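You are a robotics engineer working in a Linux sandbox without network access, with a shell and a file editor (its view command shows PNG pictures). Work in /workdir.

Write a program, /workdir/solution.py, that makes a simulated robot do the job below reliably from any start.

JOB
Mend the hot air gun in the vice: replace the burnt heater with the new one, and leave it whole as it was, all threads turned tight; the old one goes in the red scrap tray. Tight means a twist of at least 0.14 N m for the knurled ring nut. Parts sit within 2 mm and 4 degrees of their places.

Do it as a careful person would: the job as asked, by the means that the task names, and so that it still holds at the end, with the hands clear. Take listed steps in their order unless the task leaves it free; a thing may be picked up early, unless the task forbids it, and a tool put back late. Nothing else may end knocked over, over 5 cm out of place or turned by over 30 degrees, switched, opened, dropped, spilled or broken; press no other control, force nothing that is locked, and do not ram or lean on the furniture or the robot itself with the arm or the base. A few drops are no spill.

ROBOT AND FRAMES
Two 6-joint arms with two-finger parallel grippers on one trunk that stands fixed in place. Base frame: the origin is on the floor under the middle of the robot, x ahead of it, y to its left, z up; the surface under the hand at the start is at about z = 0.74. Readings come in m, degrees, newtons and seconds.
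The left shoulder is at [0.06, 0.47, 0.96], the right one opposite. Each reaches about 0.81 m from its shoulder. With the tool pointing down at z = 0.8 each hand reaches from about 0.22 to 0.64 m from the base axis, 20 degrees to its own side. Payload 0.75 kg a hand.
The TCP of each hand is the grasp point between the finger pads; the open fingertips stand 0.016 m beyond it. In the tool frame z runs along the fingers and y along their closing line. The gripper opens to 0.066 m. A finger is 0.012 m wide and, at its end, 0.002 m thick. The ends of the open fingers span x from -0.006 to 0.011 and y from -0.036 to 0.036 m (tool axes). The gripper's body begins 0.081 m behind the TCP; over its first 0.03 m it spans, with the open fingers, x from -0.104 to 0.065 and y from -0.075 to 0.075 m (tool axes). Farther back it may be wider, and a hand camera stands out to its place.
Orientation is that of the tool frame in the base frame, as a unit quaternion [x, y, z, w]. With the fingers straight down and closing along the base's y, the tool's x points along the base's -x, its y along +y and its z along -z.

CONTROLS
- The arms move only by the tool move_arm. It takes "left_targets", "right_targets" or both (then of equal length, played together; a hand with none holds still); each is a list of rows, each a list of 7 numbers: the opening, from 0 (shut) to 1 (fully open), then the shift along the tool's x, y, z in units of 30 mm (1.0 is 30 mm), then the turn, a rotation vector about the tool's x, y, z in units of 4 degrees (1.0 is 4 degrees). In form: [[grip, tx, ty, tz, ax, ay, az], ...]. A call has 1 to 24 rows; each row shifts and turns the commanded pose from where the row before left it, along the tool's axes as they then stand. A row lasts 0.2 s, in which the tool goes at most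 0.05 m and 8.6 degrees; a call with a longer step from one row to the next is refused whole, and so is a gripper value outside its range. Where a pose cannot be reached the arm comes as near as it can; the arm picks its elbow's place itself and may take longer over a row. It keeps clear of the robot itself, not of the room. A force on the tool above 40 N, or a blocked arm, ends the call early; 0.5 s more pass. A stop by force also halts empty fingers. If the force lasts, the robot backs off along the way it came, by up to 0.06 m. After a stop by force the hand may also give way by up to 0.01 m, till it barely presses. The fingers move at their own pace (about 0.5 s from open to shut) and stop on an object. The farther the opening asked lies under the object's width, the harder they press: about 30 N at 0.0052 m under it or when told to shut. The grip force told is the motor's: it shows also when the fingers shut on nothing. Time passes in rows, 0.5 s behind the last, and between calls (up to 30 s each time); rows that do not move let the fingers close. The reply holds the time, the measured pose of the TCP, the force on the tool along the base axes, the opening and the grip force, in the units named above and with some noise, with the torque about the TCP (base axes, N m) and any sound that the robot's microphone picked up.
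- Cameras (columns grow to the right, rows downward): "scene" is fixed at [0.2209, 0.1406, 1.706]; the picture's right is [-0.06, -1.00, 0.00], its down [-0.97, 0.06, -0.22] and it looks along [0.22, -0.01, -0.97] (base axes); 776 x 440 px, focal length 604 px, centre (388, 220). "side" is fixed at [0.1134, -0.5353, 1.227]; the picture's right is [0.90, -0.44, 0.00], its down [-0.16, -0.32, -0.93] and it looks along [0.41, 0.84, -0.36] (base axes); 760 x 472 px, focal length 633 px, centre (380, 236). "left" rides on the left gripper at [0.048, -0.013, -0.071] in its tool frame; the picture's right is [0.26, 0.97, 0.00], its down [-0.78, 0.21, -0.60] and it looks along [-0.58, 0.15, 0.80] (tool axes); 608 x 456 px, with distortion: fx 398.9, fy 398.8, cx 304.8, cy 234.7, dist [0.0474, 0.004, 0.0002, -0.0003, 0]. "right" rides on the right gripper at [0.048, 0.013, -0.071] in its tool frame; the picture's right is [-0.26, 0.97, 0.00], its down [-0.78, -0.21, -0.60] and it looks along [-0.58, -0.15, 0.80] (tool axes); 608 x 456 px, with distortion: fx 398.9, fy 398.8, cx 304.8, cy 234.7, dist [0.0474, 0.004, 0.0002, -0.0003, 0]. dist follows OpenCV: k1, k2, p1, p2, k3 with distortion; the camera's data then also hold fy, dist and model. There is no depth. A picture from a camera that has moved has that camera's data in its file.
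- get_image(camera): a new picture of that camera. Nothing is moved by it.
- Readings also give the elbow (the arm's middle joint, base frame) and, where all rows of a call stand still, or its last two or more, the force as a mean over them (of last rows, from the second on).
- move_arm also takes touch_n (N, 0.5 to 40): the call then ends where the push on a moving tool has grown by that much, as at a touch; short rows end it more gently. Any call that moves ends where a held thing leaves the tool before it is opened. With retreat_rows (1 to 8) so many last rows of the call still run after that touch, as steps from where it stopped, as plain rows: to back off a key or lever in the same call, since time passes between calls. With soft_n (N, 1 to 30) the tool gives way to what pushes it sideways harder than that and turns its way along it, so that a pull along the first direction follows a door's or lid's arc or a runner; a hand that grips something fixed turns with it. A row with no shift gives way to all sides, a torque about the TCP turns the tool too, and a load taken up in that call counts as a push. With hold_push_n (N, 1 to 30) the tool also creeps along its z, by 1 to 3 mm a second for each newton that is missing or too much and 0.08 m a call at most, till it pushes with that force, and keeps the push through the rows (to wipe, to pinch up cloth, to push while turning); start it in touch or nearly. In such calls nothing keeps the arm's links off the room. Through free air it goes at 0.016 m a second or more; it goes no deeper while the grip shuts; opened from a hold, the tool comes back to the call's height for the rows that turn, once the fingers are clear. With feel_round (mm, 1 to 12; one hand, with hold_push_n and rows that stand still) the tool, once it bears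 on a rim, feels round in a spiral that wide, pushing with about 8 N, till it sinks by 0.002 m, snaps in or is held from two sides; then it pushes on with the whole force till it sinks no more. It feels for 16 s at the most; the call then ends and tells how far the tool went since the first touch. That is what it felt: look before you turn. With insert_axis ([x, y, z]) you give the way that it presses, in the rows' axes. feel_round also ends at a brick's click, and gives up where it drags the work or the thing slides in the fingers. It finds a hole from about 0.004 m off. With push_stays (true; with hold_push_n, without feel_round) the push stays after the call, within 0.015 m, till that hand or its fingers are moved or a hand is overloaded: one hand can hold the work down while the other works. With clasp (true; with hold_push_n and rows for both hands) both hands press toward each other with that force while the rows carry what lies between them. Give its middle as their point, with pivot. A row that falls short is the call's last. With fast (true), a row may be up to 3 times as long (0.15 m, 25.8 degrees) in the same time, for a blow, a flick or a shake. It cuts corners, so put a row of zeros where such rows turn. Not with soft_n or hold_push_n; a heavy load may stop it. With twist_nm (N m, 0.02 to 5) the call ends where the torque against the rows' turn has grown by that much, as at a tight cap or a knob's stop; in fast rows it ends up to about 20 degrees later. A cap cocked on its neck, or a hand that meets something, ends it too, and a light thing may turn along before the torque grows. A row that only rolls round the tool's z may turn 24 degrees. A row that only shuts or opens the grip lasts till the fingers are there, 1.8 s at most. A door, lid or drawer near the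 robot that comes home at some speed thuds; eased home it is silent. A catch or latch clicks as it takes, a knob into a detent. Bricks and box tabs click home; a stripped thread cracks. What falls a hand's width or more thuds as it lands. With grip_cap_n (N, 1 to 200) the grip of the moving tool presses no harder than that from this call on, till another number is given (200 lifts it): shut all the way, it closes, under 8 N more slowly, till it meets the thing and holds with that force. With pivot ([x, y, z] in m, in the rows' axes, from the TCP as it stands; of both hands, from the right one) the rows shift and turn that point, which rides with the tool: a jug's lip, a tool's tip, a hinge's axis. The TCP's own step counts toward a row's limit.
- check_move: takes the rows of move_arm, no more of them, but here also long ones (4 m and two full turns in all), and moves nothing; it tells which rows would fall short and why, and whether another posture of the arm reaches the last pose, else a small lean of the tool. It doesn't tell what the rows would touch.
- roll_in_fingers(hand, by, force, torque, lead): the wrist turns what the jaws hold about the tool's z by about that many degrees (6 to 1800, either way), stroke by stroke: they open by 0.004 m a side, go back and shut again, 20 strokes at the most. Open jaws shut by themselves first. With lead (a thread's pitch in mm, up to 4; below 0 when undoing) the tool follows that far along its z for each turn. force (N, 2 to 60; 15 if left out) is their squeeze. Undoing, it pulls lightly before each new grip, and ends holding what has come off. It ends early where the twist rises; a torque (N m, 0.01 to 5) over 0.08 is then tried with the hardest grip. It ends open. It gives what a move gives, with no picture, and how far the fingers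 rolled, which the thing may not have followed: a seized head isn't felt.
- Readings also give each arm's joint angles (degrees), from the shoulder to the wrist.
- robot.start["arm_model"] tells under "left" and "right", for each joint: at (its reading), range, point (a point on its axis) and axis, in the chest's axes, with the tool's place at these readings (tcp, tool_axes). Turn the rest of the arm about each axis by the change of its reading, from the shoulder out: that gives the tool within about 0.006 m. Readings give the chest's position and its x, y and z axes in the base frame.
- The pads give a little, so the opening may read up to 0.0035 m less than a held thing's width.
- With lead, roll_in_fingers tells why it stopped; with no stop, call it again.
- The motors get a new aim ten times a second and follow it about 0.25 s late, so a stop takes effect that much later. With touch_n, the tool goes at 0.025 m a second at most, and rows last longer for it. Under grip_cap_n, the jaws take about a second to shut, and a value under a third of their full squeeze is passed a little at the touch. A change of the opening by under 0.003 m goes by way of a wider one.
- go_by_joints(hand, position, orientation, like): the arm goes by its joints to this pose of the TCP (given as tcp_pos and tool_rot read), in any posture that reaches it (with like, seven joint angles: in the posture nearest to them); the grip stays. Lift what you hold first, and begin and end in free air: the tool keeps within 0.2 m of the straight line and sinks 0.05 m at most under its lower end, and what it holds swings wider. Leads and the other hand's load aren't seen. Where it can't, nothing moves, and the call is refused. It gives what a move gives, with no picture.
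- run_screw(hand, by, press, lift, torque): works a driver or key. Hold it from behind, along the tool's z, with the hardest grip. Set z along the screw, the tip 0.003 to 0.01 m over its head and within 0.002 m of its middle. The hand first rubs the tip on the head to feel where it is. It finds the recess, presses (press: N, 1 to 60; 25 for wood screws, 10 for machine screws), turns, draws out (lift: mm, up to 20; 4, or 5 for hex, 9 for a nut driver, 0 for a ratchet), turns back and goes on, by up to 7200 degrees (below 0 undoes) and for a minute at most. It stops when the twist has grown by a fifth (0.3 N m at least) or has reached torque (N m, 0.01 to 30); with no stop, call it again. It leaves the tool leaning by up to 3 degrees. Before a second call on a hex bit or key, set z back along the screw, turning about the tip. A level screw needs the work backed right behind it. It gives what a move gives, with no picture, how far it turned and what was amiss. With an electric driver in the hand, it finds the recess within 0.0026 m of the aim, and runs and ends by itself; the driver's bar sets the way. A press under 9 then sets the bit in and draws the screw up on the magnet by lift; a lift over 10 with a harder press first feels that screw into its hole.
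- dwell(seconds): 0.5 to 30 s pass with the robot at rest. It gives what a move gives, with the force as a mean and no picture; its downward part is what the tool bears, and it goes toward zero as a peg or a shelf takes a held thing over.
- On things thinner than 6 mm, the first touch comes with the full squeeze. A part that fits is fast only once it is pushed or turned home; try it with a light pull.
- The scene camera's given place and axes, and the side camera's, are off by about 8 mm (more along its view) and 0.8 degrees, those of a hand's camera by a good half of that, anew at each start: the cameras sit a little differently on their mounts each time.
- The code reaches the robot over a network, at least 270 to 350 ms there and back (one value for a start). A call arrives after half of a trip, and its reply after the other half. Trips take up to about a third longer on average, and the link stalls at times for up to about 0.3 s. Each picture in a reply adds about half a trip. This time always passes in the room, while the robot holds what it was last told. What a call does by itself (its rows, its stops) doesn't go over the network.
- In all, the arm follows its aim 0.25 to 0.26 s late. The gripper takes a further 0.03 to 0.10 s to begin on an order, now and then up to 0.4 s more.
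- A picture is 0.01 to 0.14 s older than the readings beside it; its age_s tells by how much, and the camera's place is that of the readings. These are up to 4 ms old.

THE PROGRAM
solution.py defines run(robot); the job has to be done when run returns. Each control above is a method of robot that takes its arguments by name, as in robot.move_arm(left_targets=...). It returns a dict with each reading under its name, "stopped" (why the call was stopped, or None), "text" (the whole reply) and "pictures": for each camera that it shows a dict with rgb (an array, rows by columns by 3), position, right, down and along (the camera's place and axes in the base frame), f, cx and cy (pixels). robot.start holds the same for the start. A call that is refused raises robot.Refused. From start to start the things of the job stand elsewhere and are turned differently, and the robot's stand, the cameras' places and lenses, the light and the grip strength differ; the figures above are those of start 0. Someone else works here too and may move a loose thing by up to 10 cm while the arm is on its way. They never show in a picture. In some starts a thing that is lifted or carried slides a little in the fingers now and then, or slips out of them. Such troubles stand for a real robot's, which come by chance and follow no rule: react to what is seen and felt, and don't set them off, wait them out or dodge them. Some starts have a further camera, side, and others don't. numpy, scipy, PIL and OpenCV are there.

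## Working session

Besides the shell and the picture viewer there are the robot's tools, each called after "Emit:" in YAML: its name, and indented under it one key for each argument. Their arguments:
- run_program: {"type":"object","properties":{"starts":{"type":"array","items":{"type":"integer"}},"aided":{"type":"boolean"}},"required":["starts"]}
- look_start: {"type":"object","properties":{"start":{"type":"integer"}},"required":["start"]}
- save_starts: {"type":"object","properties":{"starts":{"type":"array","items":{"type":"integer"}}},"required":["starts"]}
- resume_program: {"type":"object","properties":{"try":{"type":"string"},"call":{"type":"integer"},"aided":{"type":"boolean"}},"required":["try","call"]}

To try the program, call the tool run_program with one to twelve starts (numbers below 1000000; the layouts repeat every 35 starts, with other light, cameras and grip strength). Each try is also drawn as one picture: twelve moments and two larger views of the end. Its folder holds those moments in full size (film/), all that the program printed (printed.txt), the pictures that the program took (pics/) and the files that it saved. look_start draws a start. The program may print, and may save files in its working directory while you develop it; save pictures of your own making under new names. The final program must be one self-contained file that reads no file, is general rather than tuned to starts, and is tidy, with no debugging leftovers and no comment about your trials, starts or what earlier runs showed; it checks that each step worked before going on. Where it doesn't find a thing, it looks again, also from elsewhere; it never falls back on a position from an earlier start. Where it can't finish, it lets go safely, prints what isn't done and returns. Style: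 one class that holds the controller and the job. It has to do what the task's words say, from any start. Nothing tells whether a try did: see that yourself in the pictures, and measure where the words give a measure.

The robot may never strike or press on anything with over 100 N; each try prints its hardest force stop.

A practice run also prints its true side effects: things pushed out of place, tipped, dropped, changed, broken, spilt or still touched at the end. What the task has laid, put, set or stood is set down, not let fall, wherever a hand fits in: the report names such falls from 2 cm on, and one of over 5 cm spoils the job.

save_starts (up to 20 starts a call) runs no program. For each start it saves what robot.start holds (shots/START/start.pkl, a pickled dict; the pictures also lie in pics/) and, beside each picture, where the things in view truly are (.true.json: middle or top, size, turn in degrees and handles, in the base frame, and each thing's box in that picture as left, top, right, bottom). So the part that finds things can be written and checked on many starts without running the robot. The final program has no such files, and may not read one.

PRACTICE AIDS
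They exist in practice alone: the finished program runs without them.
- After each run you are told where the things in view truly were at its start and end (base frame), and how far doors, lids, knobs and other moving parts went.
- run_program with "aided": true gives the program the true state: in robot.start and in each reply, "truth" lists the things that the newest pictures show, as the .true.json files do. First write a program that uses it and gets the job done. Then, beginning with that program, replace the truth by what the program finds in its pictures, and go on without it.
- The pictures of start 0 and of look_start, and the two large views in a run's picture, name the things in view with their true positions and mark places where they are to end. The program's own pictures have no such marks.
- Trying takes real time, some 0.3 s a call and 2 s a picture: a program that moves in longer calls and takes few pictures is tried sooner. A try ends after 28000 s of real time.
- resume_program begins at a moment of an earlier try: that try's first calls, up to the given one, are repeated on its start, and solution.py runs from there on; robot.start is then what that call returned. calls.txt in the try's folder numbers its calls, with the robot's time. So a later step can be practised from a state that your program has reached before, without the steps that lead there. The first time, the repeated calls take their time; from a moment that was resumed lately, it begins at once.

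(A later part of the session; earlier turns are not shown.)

```bash
cd /workdir; ls; wc -l src/*.py dev/*.py; cat solution.py; cat dev/build.py
```

```text
dev
pics
runs
shots
solution.py
src
src_v1
start0
tab.py
   111 src/10_math.py
    49 src/20_mesh.py
    79 src/30_models.py
   135 src/40_vision.py
    41 src/50_class.py
   108 src/60_estimate.py
    41 src/61_see.py
   105 src/70_move.py
    52 src/71_plan.py
   267 src/80_job.py
    83 dev/ba.py
     3 dev/build.py
    86 dev/debug.py
    21 dev/fing0.py
     8 dev/fing1.py
    23 dev/fing2.py
    34 dev/geo1.py
    18 dev/geo2.py
    20 dev/kin.py
    68 dev/lib.py
  1001 dev/main.py
    48 dev/models.py
    10 dev/nud.py
    34 dev/off.py
    32 dev/rect.py
    18 dev/sheet.py
     8 dev/show.py
   222 dev/vis.py
  2725 total
import sys; sys.path.insert(0,'/workdir/dev')
from debug import *
def tq(J): return J.state['left_wrist_torque'][2]
def exp(J):
    J.check('exp')
    J.reach_nut()
    for k in range(5):
        J.pinch_nut(160,8)
        o=[]
        for i in range(4):
            J.roll(-80,pace=16); o.append((round(J.wrist()),tq(J)))
        J.log('stroke',o,J.gap(),J.state['left_grasp_force'])
        nut=J.things['nut']; nut.pose[2,3]=max(nut.pose[2,3]-PITCH*320/360,NUT_SEAT); J.loosen('nut',(0,0,1),0)
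    J.check('caps')
    for cap in (5,12,16,22,30):
        J.pinch_nut(30,cap); o=[]
        for i in range(8):
            J.roll(-1.0,pace=0.5); o.append((round(J.wrist(),1),tq(J)))
        J.roll(-15,pace=3); o.append((round(J.wrist(),1),tq(J)))
        J.log('cap',cap,o,J.state['left_grasp_force'])
        J.set_gap(0.05)
        J.pinch_nut(0,30); o=[]
        for i in range(6):
            J.roll(1.0,pace=0.5); o.append((round(J.wrist(),1),tq(J)))
        J.log('  undo',o)
def run(robot): play(robot,None,list(Dbg.STEPS)+[exp])
import glob,sys
def text(): return '\n\n\n'.join(open(f).read().strip('\n') if not f.split('/')[-1].startswith(('6','7','8')) else '@@'+open(f).read().strip('\n') for f in sorted(glob.glob('/workdir/src/*.py'))).replace('\n\n\n@@','\n\n')+'\n'
open('/workdir/dev/main.py','w').write(text())
```

```bash
cd /workdir; cat src/0*.py src/10_math.py src/20_mesh.py src/30_models.py
```

```text
"""Replaces the heater of a hot air gun that stands in a vice, with the left hand and its camera."""
from types import SimpleNamespace as Record

import cv2
import numpy as np
from scipy.spatial.transform import Rotation

MM, DEG = 1e-3, np.pi / 180
TABLE = 0.74
UP = np.array([0.0, 0.0, 1.0])


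# ---------------------------------------------------------------- poses

def pose(position=(0, 0, 0), rotation=None):
    T = np.eye(4)
    T[:3, 3] = position
    if rotation is not None:
        T[:3, :3] = rotation
    return T


def spin(vector):
    return cv2.Rodrigues(np.asarray(vector, float))[0]


def unspin(R):
    return Rotation.from_matrix(R).as_rotvec()


def turn(axis, degrees):
    return spin(np.eye(3)["xyz".index(axis)] * degrees * DEG)


def step(v):
    """Pose from a shift and a rotation vector."""
    return pose(v[:3], spin(v[3:6]))


def unstep(T):
    return np.r_[T[:3, 3], unspin(T[:3, :3])]


def inv(T):
    return pose(-T[:3, :3].T @ T[:3, 3], T[:3, :3].T)


def apply(T, points):
    return np.asarray(points) @ T[:3, :3].T + T[:3, 3]


def unit(v):
    return v / np.maximum(np.linalg.norm(v, axis=-1, keepdims=True), 1e-12)


def moved(T, shift):
    return pose(T[:3, 3] + shift, T[:3, :3])


def wrap(degrees, period=360):
    return (degrees + period / 2) % period - period / 2


def bearing(v):
    return np.arctan2(v[1], v[0]) / DEG


def aligning(a, b):
    """The least rotation that takes direction a to direction b."""
    axis = np.cross(a, b)
    return spin(unit(axis) * np.arctan2(np.linalg.norm(axis), a @ b))


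def facing(heading, tilt=0):
    """Tool axes with the fingers down, then swung by tilt toward the heading; the camera trails."""
    return turn("z", heading) @ turn("y", -tilt) @ np.diag([-1.0, 1.0, -1.0])


# ---------------------------------------------------------------- arm geometry

def make_arm(start, side):
    model, used = start["arm_model"][side], [0, 1, 3, 4, 5, 6]
    chest = pose(start["chest position"], np.array(start["chest axes"]).T)
    tool = pose(model["tcp"], Rotation.from_matrix(np.array(model["tool_axes"]).T).as_matrix())
    return Record(side=side, used=used, zero=np.radians(model["at"])[used], limits=np.radians(model["range"])[used],
                  axes=unit(np.array(model["axis"])[used] @ chest[:3, :3].T),
                  points=apply(chest, np.array(model["point"])[used]), tool=chest @ tool)


def forward(arm, q):
    """The tool's pose at joint angles q, and its rates for each joint."""
    T, axes, points = np.eye(4), [], []
    for axis, point, angle in zip(arm.axes, arm.points, q - arm.zero):
        axes.append(T[:3, :3] @ axis)
        points.append(apply(T, point))
        R = spin(axis * angle)
        T = T @ pose(point - R @ point, R)
    T = T @ arm.tool
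    return T, np.c_[np.cross(axes, T[:3, 3] - np.array(points)), axes].T


def backward(arm, target, q):
    """Joint angles near q that reach the target, or None."""
    for _ in range(25):
        T, rates = forward(arm, q)
        error = np.r_[target[:3, 3] - T[:3, 3], unspin(target[:3, :3] @ T[:3, :3].T)]
        if abs(error).max() < 1e-5:
            return q
        change = np.linalg.solve(rates.T @ rates + 1e-6 * np.eye(6), rates.T @ error)
        q = q + change / max(1, abs(change[:5]).max() / 0.4)
    return None
# ---------------------------------------------------------------- shapes

def loft(rings, marks=(), hide=(), solid=True):
    """Mesh through convex rings (mm). Rings in marks always show, those in hide never."""
    rings = np.asarray(rings, float) / 1000
    m, k = rings.shape[:2]
    nxt = np.roll(rings, -1, 1)
    side = unit(np.cross(nxt[1:] - rings[:-1], rings[1:] - nxt[:-1]))
    cap = unit(np.cross(rings[0], nxt[0]).sum(0))
    normals = np.concatenate([np.tile(-cap, (1, k, 1)), side, np.tile(cap, (1, k, 1))])
    n1 = np.concatenate([normals[:-1], np.roll(side, 1, 1)]).reshape(-1, 3)
    n2 = np.concatenate([normals[1:], side]).reshape(-1, 3)
    ring = np.repeat(np.r_[np.arange(m), np.full(m - 1, -1)], k)
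    convex = np.r_[(np.cross(normals[:-1], normals[1:]) * (nxt - rings)).sum(-1).ravel() < 1e-9,
                   np.ones((m - 1) * k, bool)]
    sharp = ((n1 * n2).sum(1) < 0.5) & convex | np.isin(ring, marks)
    keep = ~np.isin(ring, hide)
    blocks = []
    for i in range(m - 1 if solid else 0):
        lo, hi = rings[i, 0] @ cap, rings[i + 1, 0] @ cap
        if hi - lo > 1e-3:
            n = side[i, ::max(1, k // 20)]
            d = (n * rings[i, ::max(1, k // 20)]).sum(1)
            blocks.append(np.r_[np.c_[n, d - 4e-4], [[*cap, hi], [*-cap, -lo]]])
    return Record(a=np.concatenate([rings, rings[:-1]]).reshape(-1, 3)[keep],
                  b=np.concatenate([nxt, rings[1:]]).reshape(-1, 3)[keep],
                  n1=n1[keep], n2=n2[keep], sharp=sharp[keep], blocks=blocks)


def lathe(profile, at=(0, 0, 0), rotation=np.eye(3), sides=40, **options):
    """Turned part from (radius, height) pairs in mm."""
    t = np.arange(sides) * 2 * np.pi / sides
    rings = [np.c_[r * np.cos(t), r * np.sin(t), np.full(sides, z)] for r, z in profile]
    return loft(np.array(rings) @ rotation.T + at, **options)


def slab(x, y, z, radius, **options):
    """Block over the given ranges in mm, its upright edges rounded."""
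    outline = []
    for i, (cx, cy) in enumerate([(x[1] - radius, y[1] - radius), (x[0] + radius, y[1] - radius),
                                  (x[0] + radius, y[0] + radius), (x[1] - radius, y[0] + radius)]):
        t = (i + np.linspace(0, 1, 5 if radius > 0.5 else 2)) * np.pi / 2
        outline += list(np.c_[cx + radius * np.cos(t), cy + radius * np.sin(t)])
    return loft([np.c_[outline, np.full(len(outline), h)] for h in z], **options)


def join(*meshes):
    fields = {key: np.concatenate([getattr(m, key) for m in meshes]) for key in ("a", "b", "n1", "n2", "sharp")}
    return Record(blocks=[block for m in meshes for block in m.blocks], **fields)
def vice_shape():
    across = turn("x", 90)
    screws = [lathe([(4.2, 11.39), (4.2, 11.4), (1.8, 12.1)], (x, y, 0), sides=16, marks=(1, 2), hide=(0,), solid=False)
              for x in (-26, 26) for y in (-50, 50)]
    jaws = [slab((-22, 22), y, (9.6, 55.4), 3, hide=(0,)) for y in ((18.7, 36.5), (-36.5, -18.7))]
    return join(slab((-38, 38), (-62, 62), (0, 9.6), 8), *screws, *jaws,
                lathe([(10.8, 60.3), (10.8, 67.9)], (0, 0, 36), across, sides=24),
                lathe([(3.8, 36.5), (3.8, 60.3)], (0, 0, 36), across, sides=24, hide=(0, 1)),
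                lathe([(15.2, 18), (16.8, 93), (18.1, 96), (18.1, 96.8), (13.8, 96.81), (13.8, 105.5)],
                      hide=(0, 1, 4, 5)),
                lathe([(13.8, 105.5), (13.8, 111), (11.65, 111.01)], hide=(0,), marks=(2,), solid=False),
                slab((-7.5, 7.5), (-8.5, 8.5), (105.9, 106), 3, hide=(0,)),
                slab((-3.2, 3.2), (-6.2, 6.2), (105.9, 106), 0.05, hide=(0,)))


def heater_shape():
    holes = [lathe([(1.28, 66.39), (1.28, 66.4)], (4 * np.sin(a), 4 * np.cos(a), 0), sides=10, hide=(0,), solid=False)
             for a in np.arange(6) * np.pi / 3]
    return join(slab((-2.6, 2.6), (-5.6, 5.6), (0, 8.3), 0.05, hide=(1,)), *holes,
                lathe([(9, 8.3), (9, 17.3), (8.55, 17.31), (8.55, 62.7), (7.55, 62.71), (7.55, 66)],
                      marks=(1,), hide=(2, 4)))


def stand_shape():
    return join(slab((-85, 85), (-25, 25), (0, 5.7), 6),
                *[slab((x - 13, x + 13), (-15, 15), (5.7, 16.6), 3, marks=(0,)) for x in (0, 60)],
                slab((56.8, 63.2), (-6.2, 6.2), (16.5, 16.6), 0.05, hide=(0,)),
                lathe([(8, 5.7), (8, 25)], (-60, 0, 0), sides=24))


def tray_shape():
    walls = [slab(x, y, (0, 28), 0.05, hide=(-1, 0, 1)) for x, y in (
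        ((-50, -47), (-60, 60)), ((47, 50), (-60, 60)), ((-45, 45), (-65, -62)), ((-45, 45), (62, 65)))]
    return join(slab((-50, 50), (-65, 65), (0, 28), 8, solid=False), slab((-50, 50), (-65, 65), (0, 4), 8, hide=(0, 1)), *walls)


def finger_shape(side, sections):
    """A finger from (z, x from, x to, y at each of these on the inner face, y outside) sections."""
    rings = np.array([[(x1, side * y1, z), (x1, side * out, z), (x0, side * out, z), (x0, side * y0, z)]
                      for z, x0, x1, y0, y1, out in sections], float)
    mesh = loft(rings if side > 0 else rings[:, ::-1], hide=(0,))
    mesh.sharp[:] = False
    return mesh


SHAPES = {
    "vice": vice_shape(), "stand": stand_shape(), "tray": tray_shape(), "old": heater_shape(), "new": heater_shape(),
    "nut": lathe([(17.9, 0), (17.9, 14.3), (11.55, 14.31)], marks=(2,)),
    "tube": lathe([(13.5, 2), (13.5, 3.5), (11.1, 3.51), (11.1, 63.6), (4.7, 75.6), (4.7, 86), (3.8, 86.01)],
                  marks=(6,), hide=(2, 4)),
    **{name: finger_shape(side, [(-14, -11.3, 15.1, 2.8, 0, 14.6), (16, -1, 9, 0, 0, 1.8)])
       for name, side in (("finger a", -1), ("finger b", 1))}}
FINGER_SHADOWS = {
    name: finger_shape(side, [(-62, -30, 40, 5, 5, 38), (-28, -18.5, 20, 2.3, 2.3, 23), (17.5, -2.5, 10.5, -1.2, -1.2, 3.3)])
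    for name, side in (("finger a", -1), ("finger b", 1))}


def grid(xs, ys, z):
    return [(x, y, z) for x in xs for y in ys]


# Points on and around a thing (mm), and a test of the two colours seen there.
COLOURS = {
    "vice": (grid((-31, 31), (-40, -20, 0, 20, 40), 10), grid((-50, 50), (-40, -20, 0, 20, 40), 0),
             lambda on, around: 0.25 < on.sum() / around.sum() < 0.85),
    "stand": (grid((-40, -25, 25, 40), (-15, 0, 15), 6), grid((-60, -30, 0, 30, 60), (-35, 35), 0),
              lambda on, around: on.sum() > 1.1 * around.sum()),
    "tray": (grid((-25, 0, 25), (-40, 0, 40), 4), grid((-65, 65), (-40, 0, 40), 0),
             lambda on, around: on[0] / on[1] > 1.4 * around[0] / around[1])}

# Balls (x, y, z, radius in mm) that cover each thing, and boxes that cover the gripper above its fingers.
BALLS = {name: np.array(balls) * MM for name, balls in {
    "vice": [(0, 0, 60, 20), (0, 0, 80, 20), (0, 0, 97, 19), (0, -28, 35, 30), (0, 28, 35, 30), (0, -62, 36, 14)],
    "tray": [(*point, 12) for point in grid((-46, 46), range(-60, 61, 20), 17) + grid((-23, 0, 23), (-61, 61), 17)],
    "stand": [(0, 0, 3, 22), (60, 0, 3, 22), (-60, 0, 15, 13)],
    "tube": [(0, 0, z, 13) for z in range(8, 66, 14)] + [(0, 0, 80, 7)],
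    "nut": [(x, y, 7, 11) for x, y, _ in grid((-7, 7), (-7, 7), 0)],
    **dict.fromkeys(("old", "new"), [(0, 0, z, 10) for z in range(8, 60, 10)])}.items()}
GRIPPER = np.array([((-104, -75, -200), (65, 75, -81)), ((32, -30, -90), (64, 4, -55))]) * MMcat: 'src/0*.py': No such file or directory
```

```bash
cd /workdir; cat src/40_vision.py src/50_class.py
```

```text
# ---------------------------------------------------------------- pictures

def make_view(picture, camera=None):
    rgb = picture["rgb"].astype(np.float32)
    smooth = cv2.GaussianBlur(rgb, (0, 0), 0.9)
    grey = smooth.mean(2)
    gain = 100 / np.percentile(grey, 80)
    red, green, blue = np.moveaxis(smooth, 2, 0)
    tones = (gain * np.dstack([grey, 1.2 * (red - blue), 1.8 * (green - (red + blue) / 2)])).astype(np.float32)
    tones[..., 1:] = cv2.GaussianBlur(tones[..., 1:], (0, 0), 0.7)
    axes = np.c_[picture["right"], picture["down"], picture["along"]]
    return Record(camera=camera, rgb=smooth, tones=tones, maps=edge_maps(tones), size=np.array(grey.shape[::-1]),
                  told=pose(picture["position"], Rotation.from_matrix(axes).as_matrix()),
                  f=np.array([picture["f"], picture.get("fy", picture["f"])]),
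                  c=np.array([picture["cx"], picture["cy"]]), k=np.array(picture.get("dist", [0, 0]))[:2])


def project(view, points):
    """Pixels of points given in the camera's frame."""
    xy = points[..., :2] / np.maximum(points[..., 2:], 1e-3)
    r2 = np.minimum((xy ** 2).sum(-1, keepdims=True), 4)
    return xy * (1 + view.k[0] * r2 + view.k[1] * r2 ** 2) * view.f + view.c


def rays(view, pixels):
    bent = (np.asarray(pixels, float) - view.c) / view.f
    xy = bent
    for _ in range(4):
        r2 = (xy ** 2).sum(-1, keepdims=True)
        xy = bent / (1 + view.k[0] * r2 + view.k[1] * r2 ** 2)
    return np.concatenate([xy, np.ones_like(xy[..., :1])], -1)


def hidden(points, scene):
    """Which points (camera frame) lie behind a block of the (mesh, pose) pairs."""
    out = np.zeros(len(points), bool)
    reach = 1 - 8e-4 / np.linalg.norm(points, axis=1)
    for mesh, T in scene:
        eye = inv(T)[:3, 3]
        lines = points @ T[:3, :3]
        for block in mesh.blocks:
            rate = lines @ block[:, :3].T
            t = (block[:, 3] - block[:, :3] @ eye) / np.where(abs(rate) < 1e-12, 1e-12, rate)
            enter = np.where(rate < 0, t, 0).max(1)
            leave = np.where(rate >= 0, t, np.inf).min(1)
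            out |= (enter < leave) & (enter < reach)
    return out


def edge_points(view, mesh, T, scene, spacing=4.0):
    """Visible edge points of a mesh at T (camera frame), with their edges' directions."""
    to_eye = inv(T)[:3, 3] - mesh.a
    front1, front2 = (mesh.n1 * to_eye).sum(1) > 0, (mesh.n2 * to_eye).sum(1) > 0
    outline = front1 != front2
    a, b = apply(T, mesh.a), apply(T, mesh.b)
    index = np.flatnonzero((outline | front1 & mesh.sharp) & (a[:, 2] > 0.01) & (b[:, 2] > 0.01))
    length = np.minimum(np.linalg.norm(project(view, a[index]) - project(view, b[index]), axis=1), 900)
    ends = np.cumsum(length)
    marks = np.arange(spacing / 2, ends[-1] if len(ends) else 0, spacing)
    j = np.searchsorted(ends, marks)
    edge, share = index[j], (1 - (ends[j] - marks) / length[j])[:, None]
    points = a[edge] + share * (b[edge] - a[edge])
    pixels = project(view, points)
    ok = ((pixels > 4) & (pixels < view.size - 5)).all(1)
    ok[ok] = ~hidden(points[ok], scene)
    edge, share = edge[ok], share[ok]
    return Record(at=mesh.a[edge] + share * (mesh.b[edge] - mesh.a[edge]), edge=edge, share=share,
                  along=unit(mesh.b[edge] - mesh.a[edge]), outline=outline[edge])


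def edge_normals(view, marks, T):
    points = apply(T, marks.at)
    pixels = project(view, points)
    tangent = unit(project(view, points + 1e-4 * marks.along @ T[:3, :3].T) - pixels)
    return pixels, tangent[:, ::-1] * [1, -1]


def edge_offers(view, pixels, normals, reach, count=4):
    """The strongest steps in tone along each normal: their offsets and how clear they are."""
    offsets = np.arange(-reach - 2, reach + 3)
    profile = 0
    for side in (-1.3, 0, 1.3):
        grid = (pixels + side * normals[:, ::-1] * [1, -1])[:, None] + offsets[:, None] * normals[:, None]
        profile = profile + cv2.remap(view.tones, grid.astype(np.float32), None, cv2.INTER_LINEAR,
                                      borderMode=cv2.BORDER_REPLICATE) / 3
    slope = np.linalg.norm(profile[:, 2:] - profile[:, :-2], axis=2) / 2
    low, mid, high = slope[:, :-2], slope[:, 1:-1], slope[:, 2:]
    where = offsets[2:-2] + 0.5 * (high - low) / np.maximum(2 * mid - low - high, 1e-6)
    level = mid / (0.012 * profile[:, 2:-2, 0] + 0.9)
    clear = np.where((mid > low) & (mid >= high), level ** 3 / (1 + level ** 3) * (1 + 0.15 * np.log1p(level)), 0)
    best = np.argsort(-clear, axis=1)[:, :count]
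    return np.take_along_axis(where, best, 1).clip(-99, 99), np.take_along_axis(clear, best, 1)


def choose_edges(where, clear, width):
    """Soft choice among the offers: an offset and a weight for each point."""
    weight = clear * np.exp(-0.5 * (where / width) ** 2)
    total = weight.sum(1)
    return (weight * where).sum(1) / (total + 1e-9), total / (total + 0.25)


def edge_rates(view, marks, T, normals):
    """Pixels along the normals for each unit of a step of the body in its own frame."""
    points = apply(T, marks.at)
    pixels = project(view, points)
    g = np.stack([((project(view, points + 1e-5 * T[:3, i]) - pixels) * normals).sum(1) / 1e-5 for i in range(3)], 1)
    return np.c_[g, np.cross(marks.at, g)]


def edge_maps(tones):
    """For eight directions, how near each pixel lies to a clear edge that faces that way."""
    gx, gy = (cv2.Sobel(tones, cv2.CV_32F, *order, ksize=3) / 8 for order in ((1, 0), (0, 1)))
    xx, xy, yy = (gx * gx).sum(2), (gx * gy).sum(2), (gy * gy).sum(2)
    level = np.sqrt(xx + yy) / (0.02 * tones[..., 0] + 1.5)
    clear = level ** 3 / (1 + level ** 3)
    facing = np.arctan2(2 * xy, xx - yy)
    maps = []
    for i in range(8):
        m = clear * np.maximum(np.cos(facing - i * np.pi / 4), 0) ** 4
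        maps.append(cv2.GaussianBlur(cv2.dilate(m.astype(np.float32), np.ones((3, 3))), (0, 0), 2.0)[::2, ::2])
    maps = np.array(maps)
    return maps - 0.7 * maps.mean(0)


def best_shifts(maps, pixels, normals, reach, count):
    """The shifts in the picture that lay the points best on edges, with their scores."""
    r = int(reach // 2)
    padded = np.pad(maps, ((0, 0), (r, r), (r, r)))
    bins = np.round(np.arctan2(normals[:, 1], normals[:, 0]) * 8 / np.pi).astype(int) % 8
    score = np.zeros((2 * r + 1, 2 * r + 1), np.float32)
    for (x, y), b in zip(np.round(pixels / 2).astype(int), bins):
        score += padded[b, y:y + 2 * r + 1, x:x + 2 * r + 1]
    ys, xs = np.nonzero(score == cv2.dilate(score, np.ones((7, 7))))
    order = np.argsort(-score[ys, xs])[:count]
    return [(2.0 * np.array([xs[i] - r, ys[i] - r]), score[ys[i], xs[i]] / len(pixels)) for i in order]
# ---------------------------------------------------------------- the job

SLOTS = ["joints", "hand", "left", "scene", "vice", "tray", "stand", "tube", "nut", "old", "new", "finger a", "finger b"]

WORK_AREA = ((0.22, 0.64), (-0.22, 0.52))
FRICTION = np.radians([[0.17, 3.9, 0.45, 0.25, 0.45, 0.2], [0.17, 0.5, 0.55, 0.25, 0.25, 0.2]])
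CREEP = 0.8 * MM

# Heights over the table, and sizes, in metres.
HEATER_SEAT, TUBE_SEAT, NUT_SEAT, NUT_FREE, STAND_SEAT = 0.099, 0.108, 0.1025, 0.1072, 0.0086
NUT_HEIGHT, PITCH = 0.0143, 0.0015
GRIP_HEIGHT = {"tube": 0.048, "old": 0.052, "new": 0.052}
WIDTH = {"tube": 0.021, "old": 0.0163, "new": 0.0163}
PAD = np.array([0.002, 0, 0.002])


class GiveUp(Exception):
    """A step could not be done."""


class HeaterSwap:
    """Controller and job. All poses live in one tree with a common covariance that pictures correct."""

    def __init__(self, robot):
        self.robot = robot
        self.state = robot.start
        self.arms = {side: make_arm(robot.start, side) for side in ("left", "right")}
        self.aims = {side: arm.tool for side, arm in self.arms.items()}
        self.opening = 1.0
        self.held = None
        self.q = self.last_seen_from = self.joints()
        self.offsets = np.zeros(6)
        self.mount = inv(self.arms["left"].tool) @ make_view(robot.start["pictures"]["left"]).told
        self.things = {}
        self.doubt = np.zeros((6 * len(SLOTS),) * 2)
        self.define("hand", "joints", np.eye(4), 1.5, 0.2)
        self.define("left", "hand", self.mount, (4, 4, 7), 0.5)
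        self.define("scene", None, make_view(robot.start["pictures"]["scene"]).told, (6, 6, 12), 0.7)
        # Each joint may be off by degrees, but together they leave the TCP within millimetres over the table.
        rates = forward(self.arms["left"], self.solve(pose((0.45, 0.15, 0.85), facing(-40))))[1][:3] / (7 * MM)
        self.doubt[:6, :6] = np.linalg.inv(np.diag(np.radians([2, 2, 2, 4, 4, 4]) ** -2) + rates.T @ rates)
```

```bash
cd /workdir; cat src/60_estimate.py src/61_see.py src/70_move.py src/71_plan.py
```

```text
    # ------------------------------------------------------------ knowing where things are

    @staticmethod
    def slot(name):
        return slice(6 * SLOTS.index(name), 6 * SLOTS.index(name) + 6)

    def define(self, name, parent, T, millimetres, degrees):
        """Sets a thing's pose in its parent's frame and, along its own axes, how unsure that is."""
        self.things[name] = Record(parent=parent, pose=T)
        self.doubt[self.slot(name)] = self.doubt[:, self.slot(name)] = 0
        self.loosen(name, millimetres, degrees)

    def loosen(self, name, millimetres, degrees):
        spread = np.r_[np.ones(3) * millimetres * MM, np.ones(3) * degrees * DEG]
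        self.doubt[self.slot(name), self.slot(name)] += np.diag(spread ** 2)

    def where(self, name, change=None):
        """True pose in the base frame, if need be after a change of all estimates."""
        if name is None:
            return np.eye(4)
        if name == "joints":
            return forward(self.arms["left"], self.q + self.offsets + (0 if change is None else change[:6]))[0]
        thing = self.things[name]
        T = thing.pose if change is None else thing.pose @ step(change[self.slot(name)])
        return self.where(thing.parent, change) @ T

    def accept(self, fit):
        for name, thing in self.things.items():
            thing.pose = thing.pose @ step(fit.change[self.slot(name)])
        self.offsets = self.offsets + fit.change[:6]
        self.doubt = fit.doubt

    def in_view(self, view, name, change=None):
        return inv(self.where(view.camera, change)) @ self.where(name, change)

    def outlines(self, view, names, change=None, spacing=4.0):
        """The edge points that each named thing should show."""
        solid = {name: SHAPES[name] for name in self.things if name in SHAPES and name not in FINGER_SHADOWS}
        if view.camera == "left" and not FINGER_SHADOWS.keys() & names:
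            solid.update(FINGER_SHADOWS)
        scene = [(shape, self.in_view(view, name, change)) for name, shape in solid.items()]
        marks = {name: edge_points(view, SHAPES[name], self.in_view(view, name, change), scene, spacing)
                 for name in names}
        return {name: points for name, points in marks.items() if len(points.at) >= 5}

    def fit(self, view, names, farthest=130):
        """The change of all poses that best lays the named things on the picture's edges, with its score."""
        marks = self.outlines(view, names, spacing=5.0)
        if sum(len(points.at) for points in marks.values()) < 15:
            return Record(score=0.0, scores={})
        values, vectors = np.linalg.eigh(self.doubt)
        root = vectors[:, values > 1e-12] * np.sqrt(values[values > 1e-12])
        poses = {name: self.in_view(view, name) for name in names}
        gains = {name: np.array([unstep(inv(T) @ self.in_view(view, name, 1e-3 * column)) for column in root.T]).T / 1e-3
                 for name, T in poses.items()}
        pixels, normals = map(np.concatenate, zip(*(edge_normals(view, marks[name], poses[name]) for name in marks)))
        sway = np.array([np.concatenate([edge_rates(view, marks[name], poses[name], way) @ gains[name]
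                                         for name in marks]).mean(0) for way in np.eye(2)])
        spread = sway @ sway.T + 0.5 * np.eye(2)
        reach = np.clip(3.5 * np.sqrt(np.linalg.eigvalsh(spread)[1]), 4, farthest)
        starts = [sway.T @ np.linalg.solve(spread, shift)
                  for shift, _ in best_shifts(view.maps, pixels, normals, reach, 1 + min(int(reach / 8), 4))]
        return max((self.refine(view, names, root, gains, start) for start in starts), key=lambda fit: fit.score)

    def refine(self, view, names, root, gains, start):
        """Draws the outlines onto nearby edges, ever more narrowly; start counts in standard deviations."""
        u = start
        for i, width in enumerate((5, 4, 3, 2.2, 1.6, 1.2, 1, 1, 1)):
            if i in (0, 3, 7):
                marks = self.outlines(view, names, root @ u)
            normal, pull, weights = np.eye(len(u)), -u, {}
            for name, points in marks.items():
                T = self.in_view(view, name, root @ u)
                pixels, normals = edge_normals(view, points, T)
                offsets, weights[name] = choose_edges(*edge_offers(view, pixels, normals, int(2.5 * width + 1)), width)
                rates = edge_rates(view, points, T, normals) @ gains[name]
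                weighted = rates.T * weights[name] / (2 * (1 + width) ** 2)
                normal, pull = normal + weighted @ rates, pull + weighted @ offsets
            u = u + np.linalg.solve(normal, pull)
        every = np.concatenate([np.zeros(8), *weights.values()])
        return Record(change=root @ u, doubt=root @ np.linalg.solve(normal, root.T), strain=u @ u,
                      score=every.mean() - 0.002 * u @ u, count=len(every) - 8,
                      scores={name: w.sum() / (len(w) + 4) for name, w in weights.items()})

    def candidates(self, view, name, stances, area):
        """Poses on the table at which a thing's outline matches the picture, best first."""
        eye, shape = self.where(view.camera), SHAPES[name]
        tile = 0.12 * (eye[2, 3] - TABLE)
        xs, ys = (np.linspace(low + tile / 2, high - tile / 2, int((high - low) / tile) + 1) for low, high in area)
        found = []
        for spot, stance in ((np.array([x, y, TABLE]), stance) for x in xs for y in ys for stance in stances):
            T = inv(eye) @ moved(stance, spot)
            origin = project(view, T[:3, 3])
            if not ((origin > 0) & (origin < view.size)).all():
                continue
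            marks = edge_points(view, shape, T, [(shape, T)], 5.0)
            if len(marks.at) < 15:
                continue
            reach = 0.7 * tile * view.f[0] / T[2, 3]
            for shift, score in best_shifts(view.maps, *edge_normals(view, marks, T), reach, 2):
                ray = eye[:3, :3] @ rays(view, origin + shift)
                position = eye[:3, 3] + ray * (TABLE + stance[2, 3] - eye[2, 3]) / ray[2]
                found.append((score, pose(position, stance[:3, :3])))
        chosen = []
        for _, T in sorted(found, key=lambda entry: -entry[0]):
            if len(chosen) < 6 and all(np.linalg.norm(T[:3, 3] - other[:3, 3]) > 0.02 for other in chosen):
                chosen.append(T)
        return chosen
    def picture(self, camera="left"):
        view = make_view(self.robot.get_image(camera=camera)["pictures"][camera], camera)
        if camera == "left":
            self.q = self.joints(T=view.told @ inv(self.mount))
            way = np.linalg.norm((self.q - self.last_seen_from) * [1, 1, 1, 1, 1, 0.1])
            self.doubt[:6, :6] += np.diag(min(0.025 + 0.3 * way, 0.5) * np.radians([1, 1, 1, 3, 3, 3])) ** 2
            self.last_seen_from = self.q
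            for name, side in (("finger a", -1), ("finger b", 1)):
                self.define(name, "hand", pose([0, side * self.gap() / 2, 0]), 0.15, 0.05)
        return view

    def see(self, view, *names, least=0.45):
        """Corrects the poses if the picture shows the named things about where they are expected."""
        fit = self.fit(view, names)
        if fit.score >= least:
            self.accept(fit)
        return fit.score >= least

    def colour(self, view, name, points, change=None):
        """Median colour at points (mm) of a thing."""
        pixels = project(view, apply(self.in_view(view, name, change), np.array(points) * MM))
        x, y = np.clip(np.round(pixels), 0, view.size - 1).astype(int).T
        return np.median(view.rgb[y, x], 0) + 1

    def search(self, view, name, area=WORK_AREA):
        """Looks all over the table for the vice, the stand or the tray, and sets its pose if it shows."""
        former, doubt, best = self.things.get(name), self.doubt.copy(), None
        inside, around, suits = COLOURS[name]
        for T in self.candidates(view, name, [pose(rotation=turn("z", yaw)) for yaw in range(0, 360, 10)], area):
            self.define(name, None, T, (30, 30, 0.3), (0.1, 0.1, 6))
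            fit = self.fit(view, [name], farthest=4)
            if fit.score > (best.score if best else 0.5) and suits(*(self.colour(view, name, points, fit.change)
                                                                     for points in (inside, around))):
                best, best.thing = fit, self.things[name]
        self.doubt = doubt
        del self.things[name]
        if best or former:
            self.things[name] = best.thing if best else former
        if best:
            self.accept(best)
        return best is not None
    # ------------------------------------------------------------ moving

    def reading(self, side="left"):
        return pose(self.state[f"{side}_tcp_pos"], Rotation.from_quat(self.state[f"{side}_tool_rot"]).as_matrix())

    def joints(self, side="left", T=None):
        arm = self.arms[side]
        coarse = np.radians(self.state[f"{side}_joint angles"])[arm.used]
        fine = backward(arm, self.reading(side) if T is None else T, coarse)
        return coarse if fine is None else fine

    def gap(self):
        return self.state["left_finger_gap"]

    def solve(self, target, side="left"):
        """Joint angles for a pose with the elbow up and the wrist bent down, or None."""
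        arm = self.arms[side]
        outward = bearing(target[:3, 3] - arm.points[0])
        q = backward(arm, target, np.radians([-outward, 25, 80, 0, 70, bearing(target[:3, 1]) - 90 - outward]))
        return None if q is None else np.r_[q[:5], wrap(q[5], 2 * np.pi)]

    def posture(self, T, bend=8):
        """Joint readings at which the hand truly is at T, with elbow and wrist bent at least so much, or None."""
        q, limits = self.solve(T @ inv(self.things["hand"].pose)), self.arms["left"].limits
        if q is None:
            return None
        q = q - self.offsets
        inside = (q > limits[:, 0] + 4 * DEG) & (q < limits[:, 1] - 4 * DEG)
        return q if inside.all() and min(q[2], q[4]) > bend * DEG else None

    def need_posture(self, T):
        q = self.posture(T)
        if q is None:
            raise GiveUp("a pose is out of reach")
        return q

    def lead(self, q, way):
        """How far the aim must run ahead of each joint to drag it that way (-1 to 1) against friction."""
        arm = self.arms["left"]
        back, ahead = FRICTION.copy()
        back[1] *= np.linalg.norm((forward(arm, q)[0][:3, 3] - arm.points[0])[:2])
        return way * np.where(way < 0, back, ahead)

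    def play(self, path, side="left", **options):
        """Sends aims, one or more rows each. Returns whether the arm ran through them without a stop."""
        rows, opening = [], self.opening if side == "left" else 1.0
        for T in path:
            change = unstep(inv(self.aims[side]) @ T)
            roll_only = abs(change[:5]).max() < 1e-7
            n = int(max(np.linalg.norm(change[:3]) / 0.045, np.linalg.norm(change[3:]) / DEG / (23 if roll_only else 8))) + 1
            rows += [[opening, *(spin(-change[3:] * i / n) @ change[:3] / n / 0.03), *(change[3:] / n / DEG / 4)]
                     for i in range(n)]
            self.aims[side] = T
        for i in range(0, len(rows), 24):
            self.state = self.robot.move_arm(**{f"{side}_targets": np.round(rows[i:i + 24], 7).tolist()}, **options)
            self.q = self.joints()
            if self.state["stopped"]:
                self.aims[side] = self.reading(side)
                return False
        return True

    def drive(self, last, pace=0.03, side="left"):
        """Moves along a straight line to these joint readings, by pace metres a row."""
        arm, start, first = self.arms[side], self.reading(side), self.joints(side)
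        target = forward(arm, last)[0]
        shift = target[:3, 3] - start[:3, 3]
        n = int(max(np.linalg.norm(shift) / pace, abs(last - first).max() / (7 * DEG))) + 1
        path, before = [], first
        for share in np.linspace(0, 1, n + 1)[1:]:
            q = first + share * (last - first)
            straight = backward(arm, pose(start[:3, 3] + share * shift, forward(arm, q)[0][:3, :3]), q)
            q = q if straight is None else straight
            lead = self.lead(q, np.clip((q - before) * n / (0.15 * DEG), -1, 1)) if side == "left" else 0
            if not path:
                path.append(forward(arm, first + 0.8 * lead)[0])
            path.append(forward(arm, q + lead)[0])
            before = q
        return self.play(path + path[-1:] * 2 + [target], side)

    def nudge(self, T, sink=0.0, rows=10):
        """Lets the hand creep sideways toward T, led too gently for its joints to break loose, and sink a bit."""
        target, here = forward(self.arms["left"], self.need_posture(T))[0], self.reading()[:3, 3]
        off = (target[:3, 3] - here) * [1, 1, 0]
        # What stays off for long is taken for an error in the reckoned aim.
        start = self.aims["left"] = moved(self.aims["left"], -0.02 * rows * np.clip(off, -1.5 * MM, 1.5 * MM))
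        aim = moved(target, np.clip(2 * off, -CREEP, CREEP))
        aim[2, 3] = max(start[2, 3] - sink, here[2] - 0.008)
        change = unstep(inv(start) @ aim)
        return self.play([start @ step(change * min(k / 5, 1)) for k in range(1, rows + 1)])

    def go(self, T, tolerance=None, pace=0.03):
        """Takes the hand to a true pose; with a tolerance, that closely from side to side."""
        off = unstep(inv(self.where("hand")) @ T)
        if not (tolerance and np.linalg.norm(off * [1, 1, 1, 0.1, 0.1, 0.1]) < 2.5 * MM):
            if not self.drive(self.need_posture(T), pace):
                return False
        for _ in range(8 if tolerance else 0):
            off = T[:3, 3] - self.where("hand")[:3, 3]
            if np.linalg.norm(off * [1, 1, 0.4]) < tolerance or not self.nudge(T, -0.7 * off[2]):
                break
        return not self.state["stopped"]

    def set_gap(self, metres, **options):
        self.opening = min(metres / 0.066, 1.0)
        self.play([self.aims["left"]], **options)
    def obstacles(self, spare=()):
        return np.vstack([np.c_[apply(self.where(name), balls[:, :3]), balls[:, 3]] for name, balls in BALLS.items()
                          if name in self.things and name not in spare and not self.carried(name)])

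    def carried(self, name):
        return self.held is not None and name in self.family(self.held)

    def clearance(self, poses, spare=()):
        """Least room between the hand with its load, at any of these poses, and the table or a thing."""
        balls, half = self.obstacles(spare), self.gap() / 2
        boxes = np.r_[GRIPPER, [((-0.025, -half - 0.035, -0.081), (0.03, half + 0.035, -0.03)),
                                ((-0.012, -half - 0.012, -0.03), (0.015, half + 0.012, -0.005)),
                                ((-0.004, -half - 0.005, -0.005), (0.011, half + 0.005, 0.016))]]
        load = [(apply(inv(self.where("hand")) @ self.where(name), own[:, :3]), own[:, 3])
                for name, own in BALLS.items() if name in self.things and self.carried(name)]
        room = 1.0
        for T in poses:
            centres = apply(inv(T), balls[:, :3])[:, None]
            outside = np.linalg.norm(centres - np.clip(centres, boxes[:, 0], boxes[:, 1]), axis=2)
            lowest = T[2, 3] + (boxes * T[2, :3]).min(1).sum(1)
            room = min(room, (outside - balls[:, 3:]).min(), lowest.min() - TABLE)
            for points, radii in load:
                room = min(room, (np.linalg.norm(centres - points, axis=2) - radii - balls[:, 3:]).min())
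        return room

    def outward(self, point):
        return bearing(point - self.arms["left"].points[0])

    def reachable(self, T, bend=20):
        return self.posture(T, bend) is not None

    def drawn_in(self, T):
        """The pose, shifted toward the shoulder as far as it takes to reach it."""
        inward = -turn("z", self.outward(T[:3, 3]))[:, 0]
        tried = (moved(T, inward * distance) for distance in np.arange(0, 0.3, 0.01))
        return next((pose_ for pose_ in tried if self.reachable(pose_, 15)), T)

    def travel(self, T, tolerance=None):
        """Goes to a pose in free air, over whatever stands between."""
        here = self.where("hand")
        wanted = min(0.02, 0.8 * self.clearance([here, T]))
        best, best_room = None, -1.0
        for level in np.r_[0, max(here[2, 3], T[2, 3]) + np.arange(0, 0.2, 0.02)]:
            stops = [self.drawn_in(moved(end, UP * (level - end[2, 3]))) for end in (here, T) if level > end[2, 3]] + [T]
            room = self.clearance([pose(a[:3, 3] + share * (b[:3, 3] - a[:3, 3]),
                                        a[:3, :3] @ spin(share * unspin(a[:3, :3].T @ b[:3, :3])))
                                   for a, b in zip([here] + stops, stops) for share in np.linspace(0.1, 1, 16)])
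            if room > best_room:
                best, best_room = stops, room
            if room >= wanted:
                break
        return all(self.go(stop, tolerance if stop is T else None) for stop in best)
```

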